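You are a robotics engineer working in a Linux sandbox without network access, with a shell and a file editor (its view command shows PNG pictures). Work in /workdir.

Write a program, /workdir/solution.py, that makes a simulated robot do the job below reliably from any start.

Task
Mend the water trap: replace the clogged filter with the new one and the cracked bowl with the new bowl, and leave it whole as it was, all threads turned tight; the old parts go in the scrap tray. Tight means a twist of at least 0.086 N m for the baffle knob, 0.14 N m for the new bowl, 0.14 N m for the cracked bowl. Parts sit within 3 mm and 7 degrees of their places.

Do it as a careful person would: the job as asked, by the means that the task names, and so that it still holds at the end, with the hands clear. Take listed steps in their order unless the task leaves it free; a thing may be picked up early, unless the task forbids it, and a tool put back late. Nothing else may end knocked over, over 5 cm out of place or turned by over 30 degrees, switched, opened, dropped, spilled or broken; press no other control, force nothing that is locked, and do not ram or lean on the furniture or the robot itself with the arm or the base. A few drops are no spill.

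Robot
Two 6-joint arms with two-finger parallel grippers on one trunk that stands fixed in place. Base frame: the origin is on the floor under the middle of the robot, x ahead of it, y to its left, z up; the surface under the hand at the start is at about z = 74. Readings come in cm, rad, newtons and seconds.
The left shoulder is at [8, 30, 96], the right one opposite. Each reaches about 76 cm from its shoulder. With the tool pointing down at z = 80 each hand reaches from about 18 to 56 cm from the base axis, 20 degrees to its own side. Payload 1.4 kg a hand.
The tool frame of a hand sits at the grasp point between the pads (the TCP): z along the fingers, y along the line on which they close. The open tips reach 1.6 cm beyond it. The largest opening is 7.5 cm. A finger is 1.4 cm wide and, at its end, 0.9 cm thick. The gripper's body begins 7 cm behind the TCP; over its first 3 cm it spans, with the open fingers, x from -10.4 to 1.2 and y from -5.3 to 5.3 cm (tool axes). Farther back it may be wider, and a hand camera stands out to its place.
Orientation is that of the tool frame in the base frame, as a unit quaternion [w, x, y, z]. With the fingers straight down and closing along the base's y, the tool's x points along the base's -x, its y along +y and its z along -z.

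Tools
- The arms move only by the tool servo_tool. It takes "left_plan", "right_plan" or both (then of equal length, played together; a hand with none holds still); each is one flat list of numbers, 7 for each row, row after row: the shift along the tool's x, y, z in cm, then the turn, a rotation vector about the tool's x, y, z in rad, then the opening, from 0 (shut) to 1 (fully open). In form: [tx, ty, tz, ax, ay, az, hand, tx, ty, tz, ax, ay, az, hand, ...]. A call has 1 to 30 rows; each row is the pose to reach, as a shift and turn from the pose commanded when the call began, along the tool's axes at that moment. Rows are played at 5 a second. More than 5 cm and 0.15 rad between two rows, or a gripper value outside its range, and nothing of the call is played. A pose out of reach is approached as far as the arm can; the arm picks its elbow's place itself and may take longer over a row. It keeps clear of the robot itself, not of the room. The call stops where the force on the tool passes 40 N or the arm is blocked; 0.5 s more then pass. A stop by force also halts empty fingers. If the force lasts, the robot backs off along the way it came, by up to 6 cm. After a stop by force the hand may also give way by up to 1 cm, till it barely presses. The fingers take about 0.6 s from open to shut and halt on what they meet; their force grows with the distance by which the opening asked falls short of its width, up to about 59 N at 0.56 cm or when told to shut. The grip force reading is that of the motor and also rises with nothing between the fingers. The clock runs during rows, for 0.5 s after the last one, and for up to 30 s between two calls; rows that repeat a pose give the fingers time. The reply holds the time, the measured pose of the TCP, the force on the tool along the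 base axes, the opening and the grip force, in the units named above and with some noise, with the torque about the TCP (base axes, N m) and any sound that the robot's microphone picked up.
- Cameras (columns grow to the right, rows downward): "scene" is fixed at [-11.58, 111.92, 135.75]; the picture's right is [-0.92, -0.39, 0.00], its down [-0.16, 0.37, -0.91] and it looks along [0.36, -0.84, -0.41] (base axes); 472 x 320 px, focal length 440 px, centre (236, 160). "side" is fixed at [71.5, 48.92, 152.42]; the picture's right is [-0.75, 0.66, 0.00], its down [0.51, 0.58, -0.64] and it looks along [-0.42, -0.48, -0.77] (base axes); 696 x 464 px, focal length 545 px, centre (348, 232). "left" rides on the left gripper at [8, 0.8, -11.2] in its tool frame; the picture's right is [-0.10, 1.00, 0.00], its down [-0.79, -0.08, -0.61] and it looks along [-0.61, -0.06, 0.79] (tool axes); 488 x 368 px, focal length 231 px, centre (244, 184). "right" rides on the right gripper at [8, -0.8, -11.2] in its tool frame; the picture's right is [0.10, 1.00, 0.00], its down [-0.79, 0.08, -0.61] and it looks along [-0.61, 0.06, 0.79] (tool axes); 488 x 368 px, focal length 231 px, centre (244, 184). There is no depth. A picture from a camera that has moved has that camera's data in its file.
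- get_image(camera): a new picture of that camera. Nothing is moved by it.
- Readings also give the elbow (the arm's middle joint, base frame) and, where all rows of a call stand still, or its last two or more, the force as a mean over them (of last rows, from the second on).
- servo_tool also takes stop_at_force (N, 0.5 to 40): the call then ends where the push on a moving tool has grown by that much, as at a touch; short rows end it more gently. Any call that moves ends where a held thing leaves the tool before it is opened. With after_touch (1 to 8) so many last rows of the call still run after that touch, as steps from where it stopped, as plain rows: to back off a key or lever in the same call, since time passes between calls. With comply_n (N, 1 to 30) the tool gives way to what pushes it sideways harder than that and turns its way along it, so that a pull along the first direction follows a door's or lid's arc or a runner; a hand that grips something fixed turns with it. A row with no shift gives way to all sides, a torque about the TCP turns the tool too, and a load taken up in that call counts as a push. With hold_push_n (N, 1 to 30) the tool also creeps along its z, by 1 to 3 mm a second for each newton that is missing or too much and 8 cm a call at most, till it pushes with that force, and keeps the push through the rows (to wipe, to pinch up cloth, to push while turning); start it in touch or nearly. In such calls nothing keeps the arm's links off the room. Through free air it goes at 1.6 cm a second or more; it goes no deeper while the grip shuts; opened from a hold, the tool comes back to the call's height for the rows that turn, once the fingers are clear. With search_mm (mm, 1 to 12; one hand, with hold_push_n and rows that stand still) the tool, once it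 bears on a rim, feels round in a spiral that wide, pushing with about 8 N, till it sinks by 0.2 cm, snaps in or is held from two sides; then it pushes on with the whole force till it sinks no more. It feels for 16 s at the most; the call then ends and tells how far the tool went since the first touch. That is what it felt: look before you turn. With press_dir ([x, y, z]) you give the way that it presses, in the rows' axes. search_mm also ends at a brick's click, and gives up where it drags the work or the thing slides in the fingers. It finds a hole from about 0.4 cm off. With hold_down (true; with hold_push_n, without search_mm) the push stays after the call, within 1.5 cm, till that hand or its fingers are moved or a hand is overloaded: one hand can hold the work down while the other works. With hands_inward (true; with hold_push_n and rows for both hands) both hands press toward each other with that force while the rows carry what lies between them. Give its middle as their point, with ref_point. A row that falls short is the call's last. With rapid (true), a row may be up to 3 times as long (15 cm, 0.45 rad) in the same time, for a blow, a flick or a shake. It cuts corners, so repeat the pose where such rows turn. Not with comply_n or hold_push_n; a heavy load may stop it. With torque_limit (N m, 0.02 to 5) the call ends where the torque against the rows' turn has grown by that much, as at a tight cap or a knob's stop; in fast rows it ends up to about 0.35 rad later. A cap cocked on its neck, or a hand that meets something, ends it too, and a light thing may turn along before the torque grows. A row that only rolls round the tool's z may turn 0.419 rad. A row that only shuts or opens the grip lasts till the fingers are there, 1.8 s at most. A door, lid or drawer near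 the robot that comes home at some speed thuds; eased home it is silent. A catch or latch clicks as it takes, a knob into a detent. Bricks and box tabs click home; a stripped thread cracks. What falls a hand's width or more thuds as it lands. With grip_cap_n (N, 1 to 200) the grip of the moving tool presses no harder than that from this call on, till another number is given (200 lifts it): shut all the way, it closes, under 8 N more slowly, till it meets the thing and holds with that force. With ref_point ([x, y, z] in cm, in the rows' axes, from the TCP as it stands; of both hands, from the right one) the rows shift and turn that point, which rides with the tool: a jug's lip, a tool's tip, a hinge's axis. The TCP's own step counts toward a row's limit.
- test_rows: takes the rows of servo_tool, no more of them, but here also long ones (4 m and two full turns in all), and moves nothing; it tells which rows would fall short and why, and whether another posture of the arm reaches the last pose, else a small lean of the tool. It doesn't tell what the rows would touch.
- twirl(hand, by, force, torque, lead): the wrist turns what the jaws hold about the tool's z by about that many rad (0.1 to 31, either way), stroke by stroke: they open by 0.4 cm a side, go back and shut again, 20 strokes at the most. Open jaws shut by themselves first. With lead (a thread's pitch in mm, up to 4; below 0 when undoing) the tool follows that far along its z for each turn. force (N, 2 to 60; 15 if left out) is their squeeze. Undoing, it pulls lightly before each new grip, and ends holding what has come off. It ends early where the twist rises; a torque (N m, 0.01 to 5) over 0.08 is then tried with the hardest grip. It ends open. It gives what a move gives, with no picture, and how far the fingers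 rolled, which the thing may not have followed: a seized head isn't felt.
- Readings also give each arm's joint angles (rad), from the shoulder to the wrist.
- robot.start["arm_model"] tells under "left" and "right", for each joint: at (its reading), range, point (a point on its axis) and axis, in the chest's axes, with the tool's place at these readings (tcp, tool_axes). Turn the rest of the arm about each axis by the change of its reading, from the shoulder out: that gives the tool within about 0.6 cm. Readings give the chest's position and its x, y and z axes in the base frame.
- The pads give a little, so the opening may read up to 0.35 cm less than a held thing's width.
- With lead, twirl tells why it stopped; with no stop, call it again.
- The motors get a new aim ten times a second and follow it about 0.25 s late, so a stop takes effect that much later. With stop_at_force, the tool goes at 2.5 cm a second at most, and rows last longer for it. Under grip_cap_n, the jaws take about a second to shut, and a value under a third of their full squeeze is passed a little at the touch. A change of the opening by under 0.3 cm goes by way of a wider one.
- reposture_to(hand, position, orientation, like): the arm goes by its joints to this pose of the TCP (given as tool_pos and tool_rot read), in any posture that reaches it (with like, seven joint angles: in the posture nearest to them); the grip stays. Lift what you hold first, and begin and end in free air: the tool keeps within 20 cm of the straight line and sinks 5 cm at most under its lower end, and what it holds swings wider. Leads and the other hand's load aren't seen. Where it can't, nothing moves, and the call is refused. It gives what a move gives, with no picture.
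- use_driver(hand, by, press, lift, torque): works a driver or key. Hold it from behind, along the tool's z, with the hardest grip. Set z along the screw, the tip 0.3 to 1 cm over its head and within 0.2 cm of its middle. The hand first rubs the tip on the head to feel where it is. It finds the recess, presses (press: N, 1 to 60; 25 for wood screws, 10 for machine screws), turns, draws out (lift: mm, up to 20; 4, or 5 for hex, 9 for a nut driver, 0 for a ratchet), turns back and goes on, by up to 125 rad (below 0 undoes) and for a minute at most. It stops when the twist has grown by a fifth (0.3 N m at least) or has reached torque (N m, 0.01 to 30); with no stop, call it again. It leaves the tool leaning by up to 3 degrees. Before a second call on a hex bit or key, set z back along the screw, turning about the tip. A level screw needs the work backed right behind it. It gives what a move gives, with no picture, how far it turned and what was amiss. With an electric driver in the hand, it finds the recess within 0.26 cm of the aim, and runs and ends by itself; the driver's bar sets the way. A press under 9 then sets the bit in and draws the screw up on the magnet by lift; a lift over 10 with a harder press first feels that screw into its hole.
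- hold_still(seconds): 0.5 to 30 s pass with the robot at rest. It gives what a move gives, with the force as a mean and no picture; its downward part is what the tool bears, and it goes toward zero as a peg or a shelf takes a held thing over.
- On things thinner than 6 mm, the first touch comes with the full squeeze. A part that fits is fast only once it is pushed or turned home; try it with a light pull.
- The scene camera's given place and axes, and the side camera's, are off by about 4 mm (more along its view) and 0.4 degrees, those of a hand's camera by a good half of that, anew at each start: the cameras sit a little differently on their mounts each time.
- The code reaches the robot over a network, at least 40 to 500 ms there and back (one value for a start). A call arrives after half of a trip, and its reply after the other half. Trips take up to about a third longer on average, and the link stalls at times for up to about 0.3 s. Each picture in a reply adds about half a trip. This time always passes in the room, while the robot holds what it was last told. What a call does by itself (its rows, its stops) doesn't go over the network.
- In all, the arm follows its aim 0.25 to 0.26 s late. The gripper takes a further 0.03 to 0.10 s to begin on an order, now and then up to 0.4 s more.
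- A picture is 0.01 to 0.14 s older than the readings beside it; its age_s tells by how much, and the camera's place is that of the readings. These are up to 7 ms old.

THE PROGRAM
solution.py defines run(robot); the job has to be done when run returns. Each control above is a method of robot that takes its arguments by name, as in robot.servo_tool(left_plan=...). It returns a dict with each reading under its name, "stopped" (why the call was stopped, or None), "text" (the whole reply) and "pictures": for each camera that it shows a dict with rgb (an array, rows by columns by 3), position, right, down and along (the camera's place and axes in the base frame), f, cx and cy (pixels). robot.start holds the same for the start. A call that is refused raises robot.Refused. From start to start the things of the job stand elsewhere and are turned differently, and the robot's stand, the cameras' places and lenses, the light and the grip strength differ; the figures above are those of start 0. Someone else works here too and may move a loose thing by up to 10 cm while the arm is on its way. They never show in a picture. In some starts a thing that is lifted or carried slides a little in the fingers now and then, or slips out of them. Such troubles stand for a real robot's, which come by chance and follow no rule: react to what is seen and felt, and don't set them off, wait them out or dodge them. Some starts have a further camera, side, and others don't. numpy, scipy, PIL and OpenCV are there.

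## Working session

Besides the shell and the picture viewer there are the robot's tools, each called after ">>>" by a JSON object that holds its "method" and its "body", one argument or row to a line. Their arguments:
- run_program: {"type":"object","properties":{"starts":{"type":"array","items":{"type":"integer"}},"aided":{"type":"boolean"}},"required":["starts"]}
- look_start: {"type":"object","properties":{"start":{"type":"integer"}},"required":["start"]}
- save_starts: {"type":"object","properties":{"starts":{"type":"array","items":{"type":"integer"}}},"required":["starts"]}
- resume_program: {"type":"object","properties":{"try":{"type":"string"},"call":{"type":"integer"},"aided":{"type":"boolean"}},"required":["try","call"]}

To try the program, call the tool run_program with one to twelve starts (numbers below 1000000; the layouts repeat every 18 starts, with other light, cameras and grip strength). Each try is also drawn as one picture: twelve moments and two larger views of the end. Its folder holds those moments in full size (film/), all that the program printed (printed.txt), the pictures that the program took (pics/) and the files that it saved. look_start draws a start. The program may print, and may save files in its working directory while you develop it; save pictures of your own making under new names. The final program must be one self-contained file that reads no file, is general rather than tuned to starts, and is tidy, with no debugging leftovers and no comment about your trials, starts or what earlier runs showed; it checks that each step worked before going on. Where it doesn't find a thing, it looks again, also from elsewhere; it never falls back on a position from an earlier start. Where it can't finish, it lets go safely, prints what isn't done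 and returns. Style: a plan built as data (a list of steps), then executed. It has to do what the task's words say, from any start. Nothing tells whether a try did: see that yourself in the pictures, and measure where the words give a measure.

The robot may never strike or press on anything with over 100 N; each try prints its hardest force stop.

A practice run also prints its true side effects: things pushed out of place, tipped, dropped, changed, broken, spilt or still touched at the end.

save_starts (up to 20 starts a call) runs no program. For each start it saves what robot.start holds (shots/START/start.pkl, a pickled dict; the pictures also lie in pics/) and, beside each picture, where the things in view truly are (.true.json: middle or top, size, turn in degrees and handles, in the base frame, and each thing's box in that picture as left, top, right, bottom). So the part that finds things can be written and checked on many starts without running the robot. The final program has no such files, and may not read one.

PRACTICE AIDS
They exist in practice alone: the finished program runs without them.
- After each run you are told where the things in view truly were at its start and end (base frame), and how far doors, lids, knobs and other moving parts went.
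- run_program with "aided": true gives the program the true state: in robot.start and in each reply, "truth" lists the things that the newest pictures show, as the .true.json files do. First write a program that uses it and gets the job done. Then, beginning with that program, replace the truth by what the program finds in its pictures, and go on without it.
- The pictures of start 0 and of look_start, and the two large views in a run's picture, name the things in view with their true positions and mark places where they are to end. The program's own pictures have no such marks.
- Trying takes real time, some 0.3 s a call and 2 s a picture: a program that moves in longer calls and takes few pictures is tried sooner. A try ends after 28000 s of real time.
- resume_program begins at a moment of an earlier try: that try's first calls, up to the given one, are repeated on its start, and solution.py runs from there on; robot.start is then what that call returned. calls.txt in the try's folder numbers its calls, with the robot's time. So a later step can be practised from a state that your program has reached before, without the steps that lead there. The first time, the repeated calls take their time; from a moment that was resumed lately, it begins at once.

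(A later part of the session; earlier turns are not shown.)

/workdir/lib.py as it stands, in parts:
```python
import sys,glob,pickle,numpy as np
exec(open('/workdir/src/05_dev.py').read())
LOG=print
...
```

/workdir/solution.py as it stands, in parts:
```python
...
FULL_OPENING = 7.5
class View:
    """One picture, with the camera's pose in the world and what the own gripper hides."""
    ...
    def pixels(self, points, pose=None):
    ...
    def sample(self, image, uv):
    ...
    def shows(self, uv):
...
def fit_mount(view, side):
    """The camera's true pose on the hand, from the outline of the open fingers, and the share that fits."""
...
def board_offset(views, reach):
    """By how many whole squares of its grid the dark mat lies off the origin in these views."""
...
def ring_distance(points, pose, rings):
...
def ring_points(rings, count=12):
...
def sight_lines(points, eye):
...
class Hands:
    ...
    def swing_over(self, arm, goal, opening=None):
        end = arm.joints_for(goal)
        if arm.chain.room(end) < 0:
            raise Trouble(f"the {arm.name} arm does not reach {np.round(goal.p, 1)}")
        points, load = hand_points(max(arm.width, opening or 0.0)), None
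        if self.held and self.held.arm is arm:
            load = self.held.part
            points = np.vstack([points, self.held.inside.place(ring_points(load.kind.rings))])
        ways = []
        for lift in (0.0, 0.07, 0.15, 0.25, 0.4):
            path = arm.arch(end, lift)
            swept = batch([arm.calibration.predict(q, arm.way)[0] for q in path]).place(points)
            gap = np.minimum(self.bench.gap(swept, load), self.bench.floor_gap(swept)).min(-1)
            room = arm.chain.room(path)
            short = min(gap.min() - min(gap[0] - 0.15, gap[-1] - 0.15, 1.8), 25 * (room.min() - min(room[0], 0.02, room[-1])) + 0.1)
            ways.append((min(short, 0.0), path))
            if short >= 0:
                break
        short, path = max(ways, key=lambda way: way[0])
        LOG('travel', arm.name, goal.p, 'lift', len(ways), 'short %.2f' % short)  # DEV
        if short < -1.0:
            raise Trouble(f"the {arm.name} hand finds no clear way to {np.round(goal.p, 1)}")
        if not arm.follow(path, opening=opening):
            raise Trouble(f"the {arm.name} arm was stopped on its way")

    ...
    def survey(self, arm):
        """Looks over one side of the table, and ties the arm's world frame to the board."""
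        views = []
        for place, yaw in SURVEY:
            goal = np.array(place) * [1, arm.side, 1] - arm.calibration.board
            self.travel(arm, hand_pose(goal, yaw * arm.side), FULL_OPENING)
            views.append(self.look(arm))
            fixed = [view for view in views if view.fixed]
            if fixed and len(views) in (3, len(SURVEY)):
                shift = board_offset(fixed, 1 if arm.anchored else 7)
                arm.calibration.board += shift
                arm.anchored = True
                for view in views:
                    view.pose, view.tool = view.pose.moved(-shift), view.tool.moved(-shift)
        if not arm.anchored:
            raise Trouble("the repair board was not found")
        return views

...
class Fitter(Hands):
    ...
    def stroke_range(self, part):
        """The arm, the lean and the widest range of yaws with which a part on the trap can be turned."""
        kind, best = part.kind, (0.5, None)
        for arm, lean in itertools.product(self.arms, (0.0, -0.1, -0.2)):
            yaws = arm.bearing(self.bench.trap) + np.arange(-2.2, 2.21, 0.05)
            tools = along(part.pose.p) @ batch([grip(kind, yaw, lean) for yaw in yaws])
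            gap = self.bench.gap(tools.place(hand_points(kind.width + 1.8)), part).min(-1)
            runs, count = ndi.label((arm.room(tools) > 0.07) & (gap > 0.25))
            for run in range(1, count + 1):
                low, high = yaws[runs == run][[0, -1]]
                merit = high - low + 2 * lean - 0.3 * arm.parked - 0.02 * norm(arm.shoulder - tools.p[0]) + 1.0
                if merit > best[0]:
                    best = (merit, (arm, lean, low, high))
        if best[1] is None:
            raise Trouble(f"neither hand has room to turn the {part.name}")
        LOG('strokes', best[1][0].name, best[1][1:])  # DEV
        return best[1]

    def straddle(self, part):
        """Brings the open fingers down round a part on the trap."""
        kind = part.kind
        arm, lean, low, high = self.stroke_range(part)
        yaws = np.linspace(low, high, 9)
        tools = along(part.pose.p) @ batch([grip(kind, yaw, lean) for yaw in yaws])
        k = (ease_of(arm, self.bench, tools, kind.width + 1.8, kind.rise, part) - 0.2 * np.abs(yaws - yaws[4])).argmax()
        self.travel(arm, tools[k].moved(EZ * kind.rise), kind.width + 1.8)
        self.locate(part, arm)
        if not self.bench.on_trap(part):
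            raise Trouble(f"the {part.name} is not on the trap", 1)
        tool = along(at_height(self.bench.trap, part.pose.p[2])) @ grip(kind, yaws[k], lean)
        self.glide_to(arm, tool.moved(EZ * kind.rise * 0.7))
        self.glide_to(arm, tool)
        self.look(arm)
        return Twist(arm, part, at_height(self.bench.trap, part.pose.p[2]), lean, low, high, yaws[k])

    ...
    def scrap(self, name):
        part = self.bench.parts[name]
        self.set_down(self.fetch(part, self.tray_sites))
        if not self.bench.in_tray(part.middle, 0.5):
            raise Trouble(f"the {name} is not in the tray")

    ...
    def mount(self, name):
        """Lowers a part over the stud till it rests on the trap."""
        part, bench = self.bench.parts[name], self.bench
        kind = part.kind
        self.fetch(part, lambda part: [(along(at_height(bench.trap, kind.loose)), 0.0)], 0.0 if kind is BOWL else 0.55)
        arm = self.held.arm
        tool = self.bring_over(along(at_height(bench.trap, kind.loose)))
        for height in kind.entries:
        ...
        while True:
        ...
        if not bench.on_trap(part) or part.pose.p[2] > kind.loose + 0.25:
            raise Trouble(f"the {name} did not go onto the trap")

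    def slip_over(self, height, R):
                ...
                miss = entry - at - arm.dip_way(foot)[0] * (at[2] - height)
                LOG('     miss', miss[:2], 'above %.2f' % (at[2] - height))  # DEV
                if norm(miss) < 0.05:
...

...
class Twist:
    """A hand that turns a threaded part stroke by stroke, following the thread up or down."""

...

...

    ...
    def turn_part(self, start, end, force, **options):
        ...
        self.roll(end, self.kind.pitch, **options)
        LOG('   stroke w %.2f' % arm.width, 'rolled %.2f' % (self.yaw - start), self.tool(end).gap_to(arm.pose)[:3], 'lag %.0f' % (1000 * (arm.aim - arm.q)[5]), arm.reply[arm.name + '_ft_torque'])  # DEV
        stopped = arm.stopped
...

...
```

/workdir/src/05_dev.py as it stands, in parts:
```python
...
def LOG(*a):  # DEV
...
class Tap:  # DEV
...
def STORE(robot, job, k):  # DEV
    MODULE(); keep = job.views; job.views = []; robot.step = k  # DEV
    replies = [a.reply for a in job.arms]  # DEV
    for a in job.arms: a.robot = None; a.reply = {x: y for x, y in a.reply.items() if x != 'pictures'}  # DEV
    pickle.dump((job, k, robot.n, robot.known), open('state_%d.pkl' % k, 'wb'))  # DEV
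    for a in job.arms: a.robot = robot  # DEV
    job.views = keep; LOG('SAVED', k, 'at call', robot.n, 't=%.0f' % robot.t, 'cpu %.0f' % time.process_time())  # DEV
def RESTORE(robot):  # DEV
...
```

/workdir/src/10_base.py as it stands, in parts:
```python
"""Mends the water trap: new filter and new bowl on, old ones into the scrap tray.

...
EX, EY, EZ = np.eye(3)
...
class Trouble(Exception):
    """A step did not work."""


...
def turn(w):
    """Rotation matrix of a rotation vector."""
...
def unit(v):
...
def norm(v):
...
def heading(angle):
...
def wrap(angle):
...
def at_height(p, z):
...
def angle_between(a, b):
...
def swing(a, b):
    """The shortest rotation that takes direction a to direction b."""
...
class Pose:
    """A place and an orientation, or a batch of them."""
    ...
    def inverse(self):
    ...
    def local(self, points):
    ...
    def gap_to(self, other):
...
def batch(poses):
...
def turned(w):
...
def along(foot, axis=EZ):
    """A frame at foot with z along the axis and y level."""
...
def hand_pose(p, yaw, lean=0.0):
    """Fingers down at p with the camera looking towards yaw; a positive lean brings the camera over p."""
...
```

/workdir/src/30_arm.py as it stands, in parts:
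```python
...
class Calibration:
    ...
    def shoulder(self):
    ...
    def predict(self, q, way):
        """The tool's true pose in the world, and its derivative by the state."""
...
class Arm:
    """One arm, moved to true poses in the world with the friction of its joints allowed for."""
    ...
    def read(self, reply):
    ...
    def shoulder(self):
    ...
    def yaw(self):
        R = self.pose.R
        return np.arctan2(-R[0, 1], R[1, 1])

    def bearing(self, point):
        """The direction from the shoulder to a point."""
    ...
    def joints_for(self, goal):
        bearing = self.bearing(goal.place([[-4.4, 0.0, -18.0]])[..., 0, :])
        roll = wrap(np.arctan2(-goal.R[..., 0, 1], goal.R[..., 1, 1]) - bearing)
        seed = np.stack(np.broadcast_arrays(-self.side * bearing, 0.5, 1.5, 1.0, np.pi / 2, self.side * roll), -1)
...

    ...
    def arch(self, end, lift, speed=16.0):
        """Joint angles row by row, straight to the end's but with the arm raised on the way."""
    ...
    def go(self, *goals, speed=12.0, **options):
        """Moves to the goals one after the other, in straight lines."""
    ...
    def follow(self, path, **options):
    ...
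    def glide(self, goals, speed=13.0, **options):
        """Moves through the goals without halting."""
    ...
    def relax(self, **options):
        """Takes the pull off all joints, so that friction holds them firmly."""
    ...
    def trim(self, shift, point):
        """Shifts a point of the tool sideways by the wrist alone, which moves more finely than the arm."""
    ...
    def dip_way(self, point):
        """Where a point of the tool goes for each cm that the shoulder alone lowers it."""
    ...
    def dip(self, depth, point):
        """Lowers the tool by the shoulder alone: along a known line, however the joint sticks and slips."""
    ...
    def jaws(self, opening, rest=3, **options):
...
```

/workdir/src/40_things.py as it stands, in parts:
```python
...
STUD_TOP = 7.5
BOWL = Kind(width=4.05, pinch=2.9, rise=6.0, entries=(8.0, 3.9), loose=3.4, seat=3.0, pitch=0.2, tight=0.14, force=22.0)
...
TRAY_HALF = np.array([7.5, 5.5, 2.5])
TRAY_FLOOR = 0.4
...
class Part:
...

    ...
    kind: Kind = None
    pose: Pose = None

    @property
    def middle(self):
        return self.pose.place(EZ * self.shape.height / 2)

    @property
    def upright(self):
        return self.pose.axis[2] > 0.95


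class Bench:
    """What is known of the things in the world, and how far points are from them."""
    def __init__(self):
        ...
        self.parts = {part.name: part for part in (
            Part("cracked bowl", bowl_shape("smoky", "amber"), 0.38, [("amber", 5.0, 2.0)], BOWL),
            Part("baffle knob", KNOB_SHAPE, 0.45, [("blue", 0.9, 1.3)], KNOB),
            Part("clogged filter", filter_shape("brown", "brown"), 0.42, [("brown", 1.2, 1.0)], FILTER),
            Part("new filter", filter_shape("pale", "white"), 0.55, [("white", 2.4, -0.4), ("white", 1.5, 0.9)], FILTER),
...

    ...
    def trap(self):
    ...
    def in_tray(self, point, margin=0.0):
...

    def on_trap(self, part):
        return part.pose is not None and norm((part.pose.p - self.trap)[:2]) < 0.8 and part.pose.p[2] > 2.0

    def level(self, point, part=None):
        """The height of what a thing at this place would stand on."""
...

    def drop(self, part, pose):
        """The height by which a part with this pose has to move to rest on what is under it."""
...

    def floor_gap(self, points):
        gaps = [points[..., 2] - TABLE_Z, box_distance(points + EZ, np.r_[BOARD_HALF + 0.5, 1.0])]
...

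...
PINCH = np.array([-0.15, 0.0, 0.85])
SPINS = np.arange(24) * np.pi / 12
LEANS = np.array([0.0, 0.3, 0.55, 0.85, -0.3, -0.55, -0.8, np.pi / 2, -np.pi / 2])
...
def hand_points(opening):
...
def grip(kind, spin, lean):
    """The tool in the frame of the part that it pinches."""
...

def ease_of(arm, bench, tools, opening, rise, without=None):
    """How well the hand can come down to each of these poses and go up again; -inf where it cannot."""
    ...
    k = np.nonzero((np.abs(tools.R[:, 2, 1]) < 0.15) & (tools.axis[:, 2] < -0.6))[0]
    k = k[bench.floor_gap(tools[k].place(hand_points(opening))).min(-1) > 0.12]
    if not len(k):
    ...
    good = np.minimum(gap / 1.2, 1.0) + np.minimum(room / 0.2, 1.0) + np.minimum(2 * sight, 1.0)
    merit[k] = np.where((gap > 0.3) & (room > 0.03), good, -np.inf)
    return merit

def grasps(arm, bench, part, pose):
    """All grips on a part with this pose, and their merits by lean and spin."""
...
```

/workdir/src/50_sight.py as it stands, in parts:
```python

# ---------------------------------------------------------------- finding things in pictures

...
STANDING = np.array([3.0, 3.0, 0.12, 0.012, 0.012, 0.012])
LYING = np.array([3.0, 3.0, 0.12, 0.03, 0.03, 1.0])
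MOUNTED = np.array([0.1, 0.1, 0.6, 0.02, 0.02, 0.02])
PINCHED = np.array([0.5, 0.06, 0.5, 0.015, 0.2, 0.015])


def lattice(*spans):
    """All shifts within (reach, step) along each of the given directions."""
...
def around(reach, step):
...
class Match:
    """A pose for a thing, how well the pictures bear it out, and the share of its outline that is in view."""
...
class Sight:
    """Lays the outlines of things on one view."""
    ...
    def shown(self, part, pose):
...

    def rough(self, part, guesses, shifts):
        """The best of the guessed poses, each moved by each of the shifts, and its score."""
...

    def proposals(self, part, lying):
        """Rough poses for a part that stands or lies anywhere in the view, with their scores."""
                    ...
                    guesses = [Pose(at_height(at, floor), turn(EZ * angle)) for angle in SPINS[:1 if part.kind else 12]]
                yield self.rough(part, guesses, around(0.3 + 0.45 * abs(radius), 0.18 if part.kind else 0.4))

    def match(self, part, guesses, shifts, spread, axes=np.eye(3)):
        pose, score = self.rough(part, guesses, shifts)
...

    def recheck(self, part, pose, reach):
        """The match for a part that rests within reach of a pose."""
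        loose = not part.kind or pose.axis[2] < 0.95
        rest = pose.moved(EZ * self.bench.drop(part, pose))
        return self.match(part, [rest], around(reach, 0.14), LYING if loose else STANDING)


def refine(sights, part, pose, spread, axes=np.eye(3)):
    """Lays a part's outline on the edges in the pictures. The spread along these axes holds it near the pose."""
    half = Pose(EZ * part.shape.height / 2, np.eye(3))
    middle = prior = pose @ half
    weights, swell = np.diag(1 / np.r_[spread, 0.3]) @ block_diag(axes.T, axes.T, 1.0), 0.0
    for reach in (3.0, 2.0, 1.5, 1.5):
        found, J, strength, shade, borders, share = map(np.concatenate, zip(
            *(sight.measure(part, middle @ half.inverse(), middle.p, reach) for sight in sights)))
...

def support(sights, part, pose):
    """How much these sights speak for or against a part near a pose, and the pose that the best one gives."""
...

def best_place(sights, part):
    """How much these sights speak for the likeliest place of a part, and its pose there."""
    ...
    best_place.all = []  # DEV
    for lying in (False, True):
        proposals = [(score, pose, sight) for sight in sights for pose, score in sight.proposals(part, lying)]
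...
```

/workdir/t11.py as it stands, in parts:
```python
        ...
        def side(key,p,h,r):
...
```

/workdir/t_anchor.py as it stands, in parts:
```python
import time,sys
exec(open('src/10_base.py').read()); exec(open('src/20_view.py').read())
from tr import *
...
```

```bash
cd /workdir; python3 - <<'E'
s=open('src/10_base.py').read()
s=s.replace('''    """A step did not work."""
''','''    """A step did not work; back tells how many steps before it have to be done again."""

    def __init__(self, words, back=0):
        super().__init__(words)
        self.back = back
''')
open('src/10_base.py','w').write(s)

s=open('src/40_things.py').read()
a=s.index("    def drop(self, part, pose):"); b=s.index("    def floor_gap")
s=s[:a]+'''    def resting(self, part, pose):
        """The nearest pose in which a part stands or lies on what is under it."""
        middle = pose.place(EZ * part.shape.height / 2)
        if part is self.tray:
            return Pose(at_height(middle, self.level(middle, part)), turn(EZ * np.arctan2(pose.R[1, 0], pose.R[0, 0])))
        if self.on_trap(part, pose):
            return along(middle - EZ * part.shape.height / 2)
        standing = abs(pose.axis[2]) > 0.7
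        axis = unit(pose.axis * (EZ if standing else EX + EY))
        height = self.level(middle, part) + (part.shape.height / 2 if standing else part.shape.radius - 0.04)
        return along(at_height(middle, height) - axis * part.shape.height / 2, axis)

'''+s[b:]
s=s.replace('''    def on_trap(self, part):
        return part.pose is not None and norm((part.pose.p - self.trap)[:2]) < 0.8 and part.pose.p[2] > 2.0
''','''    def on_trap(self, part, pose=None):
        pose = pose or part.pose
        return pose is not None and self.head.pose is not None and norm((pose.p - self.trap)[:2]) < 0.8 and pose.p[2] > 2.5

    def loose_things(self):
        """The things that someone may have moved."""
        parts = [part for part in self.parts.values() if part.pose is not None and not self.on_trap(part)]
        return [self.tray] + [part for part in parts if not self.in_tray(part.middle)]
''')
s=s.replace("    pose: Pose = None\n\n    @property\n    def middle","""    pose: Pose = None
    last_place: np.ndarray = None

    def lose(self, place):
        self.pose, self.last_place = None, place

    @property
    def middle""")
s=s.replace("def ease_of(arm, bench, tools, opening, rise, without=None):","def ease_of(arm, bench, tools, opening, rise, without=None, margin=0.3):")
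s=s.replace("k = k[bench.floor_gap(tools[k].place(hand_points(opening))).min(-1) > 0.12]","k = k[bench.floor_gap(tools[k].place(hand_points(opening))).min(-1) > margin - 0.18]")
s=s.replace("np.where((gap > 0.3) & (room > 0.03), good, -np.inf)","np.where((gap > margin) & (room > margin / 10), good, -np.inf)")
a=s.index("def grasps(")
s=s[:a]+'''def pinched(inside):
    """The pose of a round part in the hand, squared up by the pads and spun so that its y is the tool's."""
    axis = unit(inside.axis * [1, 0, 1])
    return Pose(inside.p, np.column_stack([np.cross(EY, axis), EY, axis]))


def grasps(arm, bench, part, pose, spare):
    """All grips on a part with this pose, the jaws wider than it by spare, and their merits by lean and spin."""
    opening = part.kind.width + spare
    tools = pose @ batch([grip(part.kind, spin, lean) for lean in LEANS for spin in SPINS])
    low = bench.floor_gap(tools.place(hand_points(opening))).min(-1)
    tools = tools.moved(EZ * np.clip(0.22 - low, 0.0, 0.35 if spare > 2.0 else 0.65)[:, None])
    return tools, ease_of(arm, bench, tools, opening, part.kind.rise, part).reshape(len(LEANS), -1)


def placings(arm, bench, part, site, inside, margin=0.3):
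    """The best tool pose that brings a part, held with this pose in the hand, to a site, and its merit."""
    kind = part.kind
    tips = (0.0, 0.25, -0.25) if site.axis[2] > 0.95 and site.p[2] < 1.0 else (0.0,)
    stands = batch([Pose(EZ * part.shape.radius * abs(np.sin(tip)), turn(EZ * spin) @ turn(EY * tip))
                    for tip in tips for spin in SPINS])
    tools = site @ stands @ inside.inverse()
    merit = ease_of(arm, bench, tools, kind.width + 1.6, kind.rise, part, margin) - 8 * np.abs(np.repeat(tips, len(SPINS)))
    merit -= 0.1 * np.abs(wrap(yaw_of(tools) - arm.yaw))
    return tools[merit.argmax()], merit.max()
'''
open('src/40_things.py','w').write(s)

s=open('src/10_base.py').read()
s=s.rstrip()+'''


def yaw_of(tool):
    return np.arctan2(-tool.R[..., 0, 1], tool.R[..., 1, 1])

'''
open('src/10_base.py','w').write(s)
s=open('src/30_arm.py').read()
s=s.replace('''        R = self.pose.R
        return np.arctan2(-R[0, 1], R[1, 1])
''','''        return yaw_of(self.pose)
''').replace("wrap(np.arctan2(-goal.R[..., 0, 1], goal.R[..., 1, 1]) - bearing)","wrap(yaw_of(goal) - bearing)")
open('src/30_arm.py','w').write(s)

s=open('src/50_sight.py').read()
a=s.index("    def rough(self"); b=s.index("    def proposals")
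s=s[:a]+s[b:]
s=s.replace("yield self.rough(part, guesses,","yield rough([self], part, guesses,")
a=s.index("    def match(self"); b=s.index("def refine(")
s=s[:a]+'''    def recheck(self, part, pose, reach):
        """The match for a part that rests within reach of a pose."""
        pose = self.bench.resting(part, pose)
        return match([self], part, [pose], around(reach, 0.14), STANDING if part.kind and pose.axis[2] else LYING)


def rough(sights, part, guesses, shifts):
    """The best of the guessed poses, each moved by each of the shifts, and its score."""
    scores = np.mean([[sight.scores(part, guess, shifts) for guess in guesses] for sight in sights], 0)
    guess, shift = np.unravel_index(scores.argmax(), scores.shape)
    return guesses[guess].moved(shifts[shift]), scores.max()


'''+s[b:]
s=s.replace("part.kind and pose.axis[2] else","part.kind and abs(pose.axis[2]) > 0.7 else")
s=s.replace("def support(",'''def match(sights, part, guesses, shifts, spread, axes=np.eye(3)):
    pose, score = rough(sights, part, guesses, shifts)
    return refine(sights, part, pose, spread, axes) if score > 0.1 else Match()


def support(''')
s=s.replace("def best_place(sights, part):","def best_place(sights, part, postures=(False, True)):").replace("for lying in (False, True):","for lying in postures:")
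s=s.replace("MOUNTED = np.array([0.1, 0.1, 0.6, 0.02, 0.02, 0.02])","MOUNTED = np.array([1.0, 1.0, 1.0, 0.02, 0.02, 0.02])")
open('src/50_sight.py','w').write(s)
E
cat > src/55_watch.py <<'E'


# ---------------------------------------------------------------- moving and looking

PARKING = np.array([22.0, 42.0, 98.0])
SURVEY = (((40.0, 2.0, 90.0), 0.0), ((40.0, 8.0, 90.0), -0.9), ((31.0, 7.0, 93.0), 0.2),
          ((43.0, 14.0, 91.0), 0.5), ((42.0, 28.0, 92.0), -0.6), ((29.0, 27.0, 95.0), 0.1))
SURVEY_SHIFTS = (((0.0, 0.0, 0.0), 0.0), ((-3.0, 9.0, 0.0), 0.6), ((7.0, 7.0, -1.0), -0.5))
HEAD_TOP = np.array([[r * np.cos(a), r * np.sin(a), 2.9] for r in np.arange(2.0, 2.8, 0.15) for a in np.arange(0, 6.28, 0.07)])


@dataclass
class Hold:
    arm: Arm
    part: Part
    inside: Pose


class Mover:
    """Both arms at the bench, one at work and the other waiting at the side."""

    def __init__(self, robot):
        self.arms = [Arm(robot, name, (43.0, 0.0, 75.0)) for name in ("right", "left")]
        self.bench = Bench()
        self.held = None
        for arm in self.arms:
            arm.mount = fit_mount(View(robot.start["pictures"][arm.name]), arm.side)[0]

    def travel(self, arm, goal, opening=None):
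        """Takes one hand to a pose in free air, clear of all things."""
        for other in self.arms:
            if other is not arm and not other.parked:
                self.park(other)
        arm.parked = False
        self.swing_over(arm, goal, opening)

    def park(self, arm):
        self.swing_over(arm, hand_pose(PARKING * [1, arm.side, 1] - arm.calibration.board, 0.0))
        arm.parked = True

    def swing_over(self, arm, goal, opening=None):
        end = arm.joints_for(goal)
        if arm.chain.room(end) < 0:
            raise Trouble(f"the {arm.name} arm does not reach {np.round(goal.p, 1)}")
        points = hand_points(max(arm.width, opening or 0.0))
        if self.held and self.held.arm is arm:
            points, opening = np.vstack([points, self.held.inside.place(ring_points(self.held.part.shape.rings))]), None
        ways = []
        for lift in (0.0, 0.07, 0.15, 0.25, 0.4):
            path = arm.arch(end, lift)
            swept = batch([arm.calibration.predict(q, arm.way)[0] for q in path]).place(points)
            gap, room = np.minimum(self.bench.gap(swept), self.bench.floor_gap(swept)).min(-1), arm.chain.room(path)
            short = min(gap.min() - min(gap[0] - 0.15, gap[-1] - 0.15, 2.3), 25 * (room.min() - min(room[0], 0.02, room[-1])) + 0.1)
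            ways.append((min(short, 0.0), path))
            if short >= 0:
                break
        short, path = max(ways, key=lambda way: way[0])
        LOG('travel', arm.name, goal.p, 'yaw %.1f' % yaw_of(goal), 'lift', len(ways), 'short %.2f' % short)  # DEV
        if short < -1.2:
            raise Trouble(f"the {arm.name} hand finds no clear way to {np.round(goal.p, 1)}")
        if not arm.follow(path, opening=opening):
            raise Trouble(f"the {arm.name} arm was stopped on its way: {arm.stopped}")

    def glide_to(self, arm, goal, speed=7.0):
        if not arm.go(goal, speed=speed):
            raise Trouble(f"the {arm.name} hand was stopped near {np.round(goal.p, 1)}: {arm.stopped}")

    @staticmethod
    def raised(arm, tool, least, most):
        """The pose that lies as far over a tool pose, within these bounds, as the arm reaches with ease."""
        poses = batch([tool.moved(EZ * rise) for rise in np.linspace(least, max(least, most), 7)])
        return poses[max(int(np.cumprod(arm.room(poses) > 0.03).sum()) - 1, 0)]


class Watcher(Mover):
    """Keeps what is known of the bench up to date with the hands' cameras."""

    def sight(self, arm, view):
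        load = (self.held.part, view.tool @ self.held.inside) if self.held and self.held.arm is arm else None
        return Sight(view, np.median(arm.mat_colours, 0), self.bench, load)

    def look(self, arm):
        return self.sight(arm, arm.look())

    def survey(self, arm, shift, swivel):
        """Looks over one side of the table, and ties the arm's world frame to the board."""
        views = []
        for k, (place, yaw) in enumerate(SURVEY):
            goal = hand_pose(np.add(place, shift) * [1, arm.side, 1] - arm.calibration.board, (yaw + swivel) * arm.side)
            if arm.room(goal) > 0.01:
                self.travel(arm, goal, FULL_OPENING)
                views.append(arm.look())
            fixed = [view for view in views if view.fixed]
            if fixed and k in (2, len(SURVEY) - 1):
                offset = board_offset(fixed, 1 if arm.anchored else 7)
                arm.calibration.board += offset
                arm.anchored = True
                for view in views:
                    view.pose, view.tool = view.pose.moved(-offset), view.tool.moved(-offset)
        for other in self.arms:
            if not other.mat_colours:
                other.calibration.board = arm.calibration.board.copy()
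        return [self.sight(arm, view) for view in views] if arm.anchored else []

    def find(self, parts):
        """Looks over the whole table, from ever other places, till these parts are found."""
        for shift, swivel in SURVEY_SHIFTS:
            sights = [sight for arm in sorted(self.arms, key=lambda arm: arm.parked) for sight in self.survey(arm, shift, swivel)]
            if all(arm.anchored for arm in self.arms):
                parts = [part for part in parts if not self.spot(part, sights)]
            if not parts:
                return
        raise Trouble("not found: " + ", ".join(part.name for part in parts))

    def spot(self, part, sights, least=0.05, postures=(False, True)):
        """Takes the pose of a part from the place that these sights speak for. False where there is none."""
        if self.bench.head.pose is None and part.name == "cracked bowl":
            postures = (False,)
        votes, pose = best_place(sights, part, postures)
        LOG('spot', part.name, '%.2f' % votes, pose and (pose.p, pose.axis), pose and ERR(self, part, pose))  # DEV
        if votes < least:
            return False
        part.pose = self.bench.resting(part, pose)
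        if self.bench.head.pose is None and part.name == "cracked bowl":
            self.bench.head.pose = along(at_height(pose.p, 0.0))
        return True

    def view_from_two_sides(self, point, height):
        """Two sights of a place from a hand that hovers over it, turned far apart."""
        best = (-np.inf,)
        for arm in [self.held.arm] if self.held else self.arms:
            offsets = np.vstack([np.zeros(3), *(unit(at_height(arm.shoulder - point, 0.0)) * d for d in (-8, -4, 4, 8, 14))])
            offsets, yaws = map(np.array, zip(*itertools.product(offsets, arm.bearing(point) + np.linspace(-2, 2, 17))))
            tools = batch([hand_pose(at_height(point, height) + offset, yaw) for offset, yaw in zip(offsets, yaws)])
            merit = ease_of(arm, self.bench, tools, FULL_OPENING, 0.0, margin=1.0) - 0.25 * np.linalg.norm(offsets, axis=1)
            pairs = merit + merit[:, None] + 1.5 * np.minimum(np.abs(yaws - yaws[:, None]), 2.0) - 1.5 * arm.parked
            pairs -= 0.05 * np.abs(wrap(yaws - arm.yaw))[:, None]
            if pairs.max() > best[0]:
                best = (pairs.max(), arm, tools[np.array(np.unravel_index(pairs.argmax(), pairs.shape))])
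        if len(best) == 1:
            return []
        sights, arm = [], best[1]
        for k in range(2):
            self.travel(arm, best[2][k], FULL_OPENING)
            sights.append(self.look(arm))
        return sights

    def search(self, part):
        """Finds a part that is not where it was: near its last place, else anywhere."""
        bench = self.bench
        if part.pose is not None:
            part.lose(part.middle)
        LOG('search', part.name, part.last_place)  # DEV
        if part.last_place is not None:
            sights = self.view_from_two_sides(part.last_place, 14.5)
            near_trap = part.kind and norm((part.last_place - bench.trap)[:2]) < 3.0
            if sights and (near_trap and self.gauge(part, sights) or self.spot(part, sights, 0.12)):
                return
        self.find([part])

    def confirm(self, part, sight, reach):
        """Refines the pose of a part that is about where it was. False where it is not seen there."""
        found = sight.recheck(part, part.pose, reach)
        LOG('   confirm', part.name, 'q %.2f shown %.2f' % (found.quality, found.shown), found.pose and (found.pose.p - part.pose.p, ERR(self, part, found.pose)))  # DEV
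        if found.quality < 0.85 * part.enough or found.shown < 0.25:
            return False
        rest = self.bench.resting(part, found.pose)
        part.pose = Pose(at_height(rest.p, part.pose.p[2]), rest.R) if self.bench.on_trap(part) else rest
        return True

    def notice(self, sight, but=None):
        """Whether a loose thing shows somewhere else than it was."""
        moved = False
        for part in self.bench.loose_things():
            if part is not but and part.pose is not None and support([sight], part, part.pose)[0] <= 0:
                before = part.pose
                if self.spot(part, [sight], 0.12, (False,)) and norm(part.pose.p - before.p) > 0.8:
                    LOG('NOTICED', part.name, before.p, part.pose.p)  # DEV
                    moved = True
        return moved

    def gauge(self, part, sights):
        """Measures where on the trap's stud a part sits. False where it is not seen there."""
        kind, bench = part.kind, self.bench
        low, high = (kind.seat - 0.15, kind.entries[-1] + 0.3) if kind else (0.0, 0.0)
        shifts = lattice((EX, 0.39, 0.13), (EY, 0.39, 0.13), (EZ, (high - low) / 2, 0.15))
        found = match(sights, part, [along(at_height(bench.trap, (low + high) / 2))], shifts, MOUNTED if kind else STANDING)
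        LOG('   gauge', part.name, 'q %.2f shown %.2f' % (found.quality, found.shown), found.pose and (found.pose.p - bench.trap, found.pose.axis[:2], ERR(self, part, found.pose)))  # DEV
        if found.quality < 0.75 * part.enough or found.shown < 0.5:
            return False
        axis = found.pose.place(EZ * (part.shape.height / 2 if kind else STUD_TOP - 1.0))
        part.pose = along(at_height(axis, found.pose.p[2]))
        bench.head.pose = along(at_height(axis, 0.0))
        return True

    def inspect(self, part):
        """Looks at what is uppermost on the trap from two sides. False where that is not this part."""
        top = part.kind.loose + part.shape.height if part.kind else STUD_TOP
        sights = self.view_from_two_sides(self.bench.trap, max(top, STUD_TOP) + 3.4)
        for sight in sights:
            self.notice(sight, part)
        return bool(sights) and self.gauge(part, sights)

    def check_grip(self):
        """Notes where the held part has slipped out of the fingers."""
        held = self.held
        if held and held.arm.width < 0.45 * held.part.kind.width:
            self.held = None
            held.part.lose(held.arm.pose.p)
            raise Trouble(f"the {held.part.name} slipped out of the fingers")

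    def sits_still(self, sight):
        """Whether the held part sits in the fingers as it did; where not, its new pose is taken."""
        self.check_grip()
        part, tool = self.held.part, sight.view.tool
        before = tool @ self.held.inside
        same = refine([sight], part, before, PINCHED_STILL, tool.R)
        tips = [tool @ Pose(PINCH - R @ PINCH, R) @ self.held.inside for R in (turn(EY * a) for a in np.arange(-4, 5) * 0.13)]
        shifts = lattice((tool.R[:, 0], 1.0, 0.17), (tool.R[:, 2], 1.5, 0.17)) - EZ * 0.5
        found = match([sight], part, tips, shifts, PINCHED, tool.R)
        LOG('   in hand', part.name, 'same q %.2f' % same.quality, 'free q %.2f' % found.quality, found.pose and (before.gap_to(found.pose).reshape(2, 3) @ tool.R).ravel(), 'err', ERR(self, part, before), 'w %.2f' % self.held.arm.width)  # DEV
        if found.quality < max(same.quality + 0.1, 0.75 * part.enough):
            return True
        gap = before.gap_to(found.pose)
        self.held.inside = pinched(tool.inverse() @ found.pose)
        LOG('SLID', part.name, gap, ERR(self, part, found.pose))  # DEV
        return False

    def head_follows(self, before, after):
        """Whether the trap's head stays put in the picture, though the hand has risen."""
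        points = self.bench.trap + HEAD_TOP
        points = points[ring_distance(sight_lines(points, after.view.pose.p), after.load[1], after.load[0].shape.rings).min(1) > 0.3]
        first, second = before.view.pixels(points), after.view.pixels(points)
        seen = before.view.shows(first) & after.view.shows(second)
        patch = before.view.sample(before.sharp, first[seen])
        still, risen = (np.abs(after.view.sample(after.sharp, uv[seen]) - patch).sum() for uv in (second, first))
        LOG('   head', seen.sum(), 'still %.1f risen %.1f' % (still, risen))  # DEV
        return seen.sum() > 30 and risen < 0.5 * still
E
cat > src/60_job.py <<'E'


# ---------------------------------------------------------------- picking up and setting down

CARRY_GRIP, TWIST_GRIP, HARDEST_GRIP = 15.0, 20.0, 55.0


class Handler(Watcher):
    """Moves loose parts from place to place."""

    def free_sites(self, part):
        """Places on the board with room around them, with a cost for being far from the trap or the arm."""
        bench = self.bench
        arm = min(self.arms, key=lambda arm: norm((arm.shoulder - bench.trap)[:2]))
        points = np.array(list(itertools.product(np.arange(-10.0, 10.1), np.arange(-15.0, 15.1), [0.0])))
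        gap = np.min([bench.gap(points + EZ * h, part) for h in (1.0, 2.2)], 0) - part.shape.radius
        reach = np.linalg.norm((points - arm.shoulder)[:, :2], axis=1)
        cost = (0.04 * np.linalg.norm(points - bench.trap, axis=1) + 0.1 * np.maximum(np.abs(reach - 34) - 4, 0)
                + 0.1 * np.maximum(20 + arm.shoulder[0] - points[:, 0], 0) + 0.4 * np.maximum(5.0 - gap, 0))
        sites = []
        for k in np.argsort(cost):
            if gap[k] > 2.0 and not bench.in_tray(points[k]) and all(norm(points[k] - s.p) > 5 for s, _ in sites):
                sites.append((along(points[k]), cost[k]))
        return sites[:6]

    def lying_sites(self, part):
        """Free places at which a lying part is turned so that a hand can stand it up."""
        sites = []
        for (site, cost), angle in itertools.product(self.free_sites(part)[:2], SPINS[::3]):
            pose = along(site.p + EZ * part.shape.radius - heading(angle) * part.shape.height / 2, heading(angle))
            merit = max(grasps(arm, self.bench, part, pose, 2.2)[1][LEANS == 0.85].max() for arm in self.arms)
            sites.append((pose, cost - merit))
        return sorted(sites, key=lambda site: site[1])[:4]

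    def tray_sites(self, part):
        """Places in the tray: for a bowl near one end, so that the other stays free."""
        bench, radius = self.bench, part.shape.radius
        half = TRAY_HALF[:2] - radius - 1.4
        spots = np.array([[x, y, TRAY_FLOOR] for x in np.linspace(-1, 1, 5) * half[0] for y in np.linspace(-0.5, 0.5, 3) * half[1]])
        points = bench.tray.pose.place(spots)
        gap = bench.gap(points + EZ * 1.5, part) - radius
        cost = -0.5 * np.minimum(gap, 2.5) + 0.5 * (part.kind is BOWL) * (half[0] - np.abs(spots[:, 0]))
        return [(along(points[k]), cost[k]) for k in np.argsort(cost)[:8] if gap[k] > 0.6]

    def trap_sites(self, part):
        return [(along(at_height(self.bench.trap, part.kind.loose)), 0.0)]

    def choose(self, part, sites, lean, spare):
        """The arm and the grip that serve best to move a part to one of the sites, or None."""
        best, choice = -np.inf, None
        for arm in sorted(self.arms, key=lambda arm: arm.parked):
            tools, merits = grasps(arm, self.bench, part, part.pose, spare)
            merits = merits - np.abs(LEANS - lean)[:, None] - 0.7 * arm.parked
            merits = merits - 0.1 * np.abs(wrap(yaw_of(tools) - arm.bearing(part.pose.p))).reshape(merits.shape)
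            for row, (site, cost) in itertools.product(np.argsort(-merits.max(1)), sites):
                if merits[row].max() + 2.9 - cost > best:
                    tool = tools[row * len(SPINS) + merits[row].argmax()]
                    total = merits[row].max() + placings(arm, self.bench, part, site, pinched(tool.inverse() @ part.pose))[1] - cost
                    if total > best:
                        best, choice = total, (arm, tool, part.kind.width + spare)
        LOG('choose', part.name, '%.2f' % best, choice and (choice[0].name, choice[1].p, choice[1].axis, spare))  # DEV
        return choice

    def fetch(self, part, sites, lean=0.0):
        """Picks a part up for one of the sites, by way of stops on the board where no one grip serves."""
        for _ in range(8):
            if part.pose is None:
                self.search(part)
            ways = [(sites, lean), (self.free_sites, 0.0)] + [(self.lying_sites, np.pi / 2)] * (not part.upright)
            for spare, (goal, liked) in itertools.product((2.2, 1.3), ways):
                choice = self.choose(part, goal(part), liked, spare)
                if choice:
                    break
            else:
                part.lose(part.middle)
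                raise Trouble(f"neither hand can take the {part.name} where it is")
            if self.pick(part, *choice):
                if goal == sites:
                    return
                self.set_down(goal)
        raise Trouble(f"the {part.name} could not be picked up")

    def come_down(self, part, arm, tool, opening):
        """Brings the open fingers round a part, looking on the way. False where things are not as planned."""
        rise, planned = part.kind.rise, part.pose
        self.travel(arm, self.raised(arm, tool, rise, 10.5 - tool.p[2]), opening)
        for height in (0.72 * rise, 0.0):
            sight = self.look(arm)
            if not self.confirm(part, sight, 0.9):
                self.glide_to(arm, self.raised(arm, arm.pose, 0.0, 10.5 - arm.pose.p[2]))
                if self.bench.on_trap(part) or not self.spot(part, [sight], 0.12):
                    part.lose(part.middle)
                return False
            if norm(part.pose.p - planned.p) > 0.8 or angle_between(part.pose.axis, planned.axis) > 0.25:
                return False
            if height and self.notice(sight, part):
                return False
            S = swing(planned.axis, part.pose.axis)
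            self.glide_to(arm, Pose(part.pose.p + S @ (tool.p - planned.p) + EZ * height, S @ tool.R))
        arm.relax(rest=0)
        sight = self.look(arm)
        there = self.confirm(part, sight, 0.9) or sight.shown(part, part.pose) < 0.3
        if there and norm(arm.pose.local(part.pose.p) - tool.local(planned.p)) < 0.5:
            return True
        self.glide_to(arm, arm.pose.moved(EZ * rise))
        return False

    def pick(self, part, arm, tool, opening):
        """Takes a part up. False where it turned out to lie elsewhere."""
        kind = part.kind
        if not self.come_down(part, arm, tool, opening):
            return False
        arm.jaws(0.0, grip_cap_n=CARRY_GRIP)
        before = self.look(arm)
        LOG('   gripped', part.name, arm.width)  # DEV
        if abs(arm.width - kind.width) > 0.45:
            self.let_go(arm, kind)
            raise Trouble(f"the fingers missed the {part.name}")
        if not self.confirm(part, before, 0.45):
            part.pose = part.pose.moved(-arm.pose.R[:, 1] * arm.pose.local(part.middle)[1])
        self.held = Hold(arm, part, pinched(arm.pose.inverse() @ part.pose))
        if kind.pitch and self.bench.on_trap(part):
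            self.try_lift(before)
        part.lose(part.middle)
        self.glide_to(arm, arm.pose.moved(EZ * (tool.p[2] + kind.rise - arm.pose.p[2])), speed=5.0)
        self.sits_still(self.look(arm))
        return True

    def try_lift(self, before):
        """Lifts a part a little off its thread, and puts it back if the whole trap comes along."""
        arm, part = self.held.arm, self.held.part
        down = arm.pose
        self.glide_to(arm, down.moved(EZ * 0.8), speed=3.0)
        if self.head_follows(before, self.look(arm)):
            self.glide_to(arm, down, speed=3.0)
            self.let_go(arm, part.kind)
            raise Trouble(f"the {part.name} is still on its thread", back=1)

    def let_go(self, arm, kind):
        arm.relax(rest=0)
        arm.jaws(kind.width + 1.6)
        self.held = None
        self.glide_to(arm, self.raised(arm, arm.pose, 0.8 * kind.rise, kind.rise))

    def bring_over(self, sites):
        """Carries the held part to just over one of the sites. Gives that and the tool pose that sets it there."""
        arm, part = self.held.arm, self.held.part
        for _ in range(5):
            options = [(site, cost, *placings(arm, self.bench, part, site, self.held.inside, 0.1)) for site, cost in sites(part)]
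            site, _, tool, merit = max(options, key=lambda option: option[3] - option[1], default=(None, 0, None, -np.inf))
            if not np.isfinite(merit):
                raise Trouble(f"there is no room to put the {part.name} down")
            self.travel(arm, tool.moved(EZ * part.kind.rise))
            sight, tray = self.look(arm), self.bench.tray
            still = self.sits_still(sight)
            if self.bench.in_tray(site.p) and not self.confirm(tray, sight, 0.7):
                self.search(tray)
            elif not self.notice(sight) and still:
                return site, tool
        raise Trouble(f"the {part.name} could not be brought to its place")

    def set_down(self, sites):
        arm, part = self.held.arm, self.held.part
        site, tool = self.bring_over(sites)
        self.glide_to(arm, tool.moved(EZ * 0.03), speed=6.0)
        self.check_grip()
        part.pose = site
        self.let_go(arm, part.kind)
        sight = self.look(arm)
        if not self.confirm(part, sight, 0.9) and not self.spot(part, [sight], 0.12):
            self.search(part)

    def recover(self):
        """Frees the hands after a step that went wrong: what is held goes down on the board."""
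        for arm in self.arms:
            if not arm.parked:
                if not (self.held and self.held.arm is arm):
                    arm.jaws(min(max(arm.width, 2.0) + 1.6, FULL_OPENING))
                arm.go(self.raised(arm, arm.pose, 0.0, 13.0 - arm.pose.p[2]), speed=5.0)
        self.check_grip()
        if self.held:
            self.sits_still(self.look(self.held.arm))
            standing = self.held.arm.pose.R[2] @ self.held.inside.axis > 0.5
            self.set_down(lambda part: self.free_sites(part) + ([] if standing else self.lying_sites(part)))
E
cat > src/70_trap.py <<'E'


# ---------------------------------------------------------------- work on the trap

class Twist:
    """A hand that turns a threaded part stroke by stroke, following the thread up or down."""

    def __init__(self, arm, part, lean, low, high):
        self.arm, self.kind, self.foot, self.lean = arm, part.kind, part.pose.p, lean
        self.low, self.high, self.middle = low, high, (low + high) / 2

    @property
    def yaw(self):
        return self.middle + wrap(self.arm.yaw - self.middle)

    def tool(self, yaw, climb=0.0):
        return along(self.foot + EZ * climb) @ grip(self.kind, yaw, self.lean)

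    def roll(self, yaw, pitch=0.0, **options):
        start = self.yaw
        yaws = np.linspace(start, yaw, int(abs(yaw - start) / 0.1) + 2)[1:]
        done = self.arm.glide([self.tool(y, pitch * (y - start) / (2 * np.pi)) for y in yaws], **options)
        height = self.foot[2] + pitch * (self.yaw - start) / (2 * np.pi)
        self.foot = at_height(self.foot, np.clip(height, self.kind.seat, self.kind.loose))
        return done

    def stroke(self, start, end, force, **options):
        """Grips the part at one yaw and lets go at another. Gives the turns made, and whether the twist rose."""
        arm = self.arm
        if not self.roll(start):
            raise Trouble(f"the {arm.name} hand was stopped beside the trap: {arm.stopped}")
        arm.jaws(0.0, grip_cap_n=force)
        if abs(arm.width - self.kind.width) > 0.6:
            raise Trouble("the fingers missed what they were to turn")
        self.roll(end, self.kind.pitch, **options)
        LOG('   stroke w %.2f' % arm.width, 'rolled %.2f' % (self.yaw - start), self.tool(end).gap_to(arm.pose)[:3], 'lag %.0f' % (1000 * (arm.aim - arm.q)[5]), arm.reply[arm.name + '_ft_torque'])  # DEV
        risen = "torque" in (arm.stopped or "")
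        arm.jaws(self.kind.width + 1.8)
        return abs(self.yaw - start) / (2 * np.pi), risen

    def undo(self, turns, force):
        """Breaks the thread loose with a short, firm stroke and goes on with long ones."""
        turns -= self.stroke(self.middle - 0.4, self.middle + 0.4, force, speed=5.0)[0]
        while turns > 0:
            turns -= max(self.stroke(self.low, self.high, max(TWIST_GRIP, force - 15.0))[0], 0.1)
            self.arm.look()

    def do_up(self, turns):
        """Turns till the part seats, then slowly till the twist is twice what counts as tight. False if never."""
        kind = self.kind
        while turns > 0:
            made, seated = self.stroke(self.high, self.low, TWIST_GRIP, torque_limit=kind.tight)
            turns -= max(made, 0.1)
            self.arm.look()
            if (seated or turns <= 0) and any(
                    self.stroke(self.middle + 0.4, self.middle - 0.4, force, speed=1.5, torque_limit=2 * kind.tight)[1]
                    for force in (kind.force, kind.force + 15.0)):
                return True
        return False

    def leave(self):
        """The pose over the part that the hand can rise to."""
        yaws = np.linspace(self.low, self.high, 9)
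        room = self.arm.room(batch([self.tool(yaw, self.kind.rise) for yaw in yaws]))
        self.roll(yaws[(np.minimum(room, 0.15) - 0.02 * np.abs(yaws - self.yaw)).argmax()])
        return self.tool(self.yaw, self.kind.rise)


FEELERS = np.array([[0.0, 0.0, 0.0]] + [0.13 * heading(a) for a in np.arange(5) * 0.8 * np.pi])


class Fitter(Handler):
    """The steps of the repair. Each can be begun again after a mishap."""

    def look_round(self):
        bench = self.bench
        self.find([part for part in (bench.parts["cracked bowl"], bench.tray, bench.parts["new bowl"], bench.parts["new filter"])
                   if part.pose is None])
        for part in (bench.parts["baffle knob"], bench.parts["clogged filter"]):
            part.pose = along(at_height(bench.trap, part.kind.seat))

    def stroke_range(self, part):
        """The arm, the lean and the widest range of yaws with which a part on the trap can be turned."""
        kind, best = part.kind, (0.5, None)
        for arm, lean in itertools.product(self.arms, (0.0, -0.1, -0.2)):
            yaws = arm.bearing(self.bench.trap) + np.arange(-2.2, 2.21, 0.05)
            tools = along(part.pose.p) @ batch([grip(kind, yaw, lean) for yaw in yaws])
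            gap = self.bench.gap(tools.place(hand_points(kind.width + 1.8)), part).min(-1)
            runs, count = ndi.label((arm.room(tools) > 0.07) & (gap > 0.25))
            for run in range(1, count + 1):
                low, high = yaws[runs == run][[0, -1]]
                merit = high - low + 2 * lean - 0.3 * arm.parked - 0.02 * norm(arm.shoulder - tools.p[0]) + 1.0
                if merit > best[0] and high - low > 0.8:
                    best = (merit, (arm, lean, low, high))
        if best[1] is None:
            raise Trouble(f"neither hand has room to turn the {part.name}")
        LOG('strokes', best[1][0].name, best[1][1:])  # DEV
        return best[1]

    def straddle(self, part):
        """Brings the open fingers down round a part on the trap."""
        kind = part.kind
        arm, lean, low, high = self.stroke_range(part)
        twist, yaws = Twist(arm, part, lean, low, high), np.linspace(low, high, 9)
        tools = batch([twist.tool(yaw) for yaw in yaws])
        tool = tools[(ease_of(arm, self.bench, tools, kind.width + 1.8, kind.rise, part) - 0.2 * np.abs(yaws - yaws[4])).argmax()]
        self.travel(arm, tool.moved(EZ * kind.rise), kind.width + 1.8)
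        arm.look()
        self.glide_to(arm, tool.moved(EZ * kind.rise * 0.7))
        self.glide_to(arm, tool)
        arm.look()
        return twist

    def height_on_trap(self, part):
        """How high the foot of a part sits on the trap, or None where it is found elsewhere."""
        if not self.inspect(part):
            part.lose(self.bench.trap)
            self.search(part)
        return part.pose.p[2] if self.bench.on_trap(part) else None

    def unscrew(self, name):
        part = self.bench.parts[name]
        kind, height = part.kind, self.height_on_trap(part)
        for force in (kind.force + 5.0, HARDEST_GRIP, HARDEST_GRIP):
            if height is None:
                return
            twist = self.straddle(part)
            twist.undo(max(kind.loose - height, 0.0) / kind.pitch + 0.9, force)
            part.pose = along(twist.foot)
            self.glide_to(twist.arm, twist.leave())
            height = self.height_on_trap(part)
            if height is not None and height > kind.loose - 0.15:
                return
        raise Trouble(f"the {name} does not come loose")

    def scrap(self, name):
        part, bench = self.bench.parts[name], self.bench
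        for thing in (bench.tray, part):
            if thing.pose is None:
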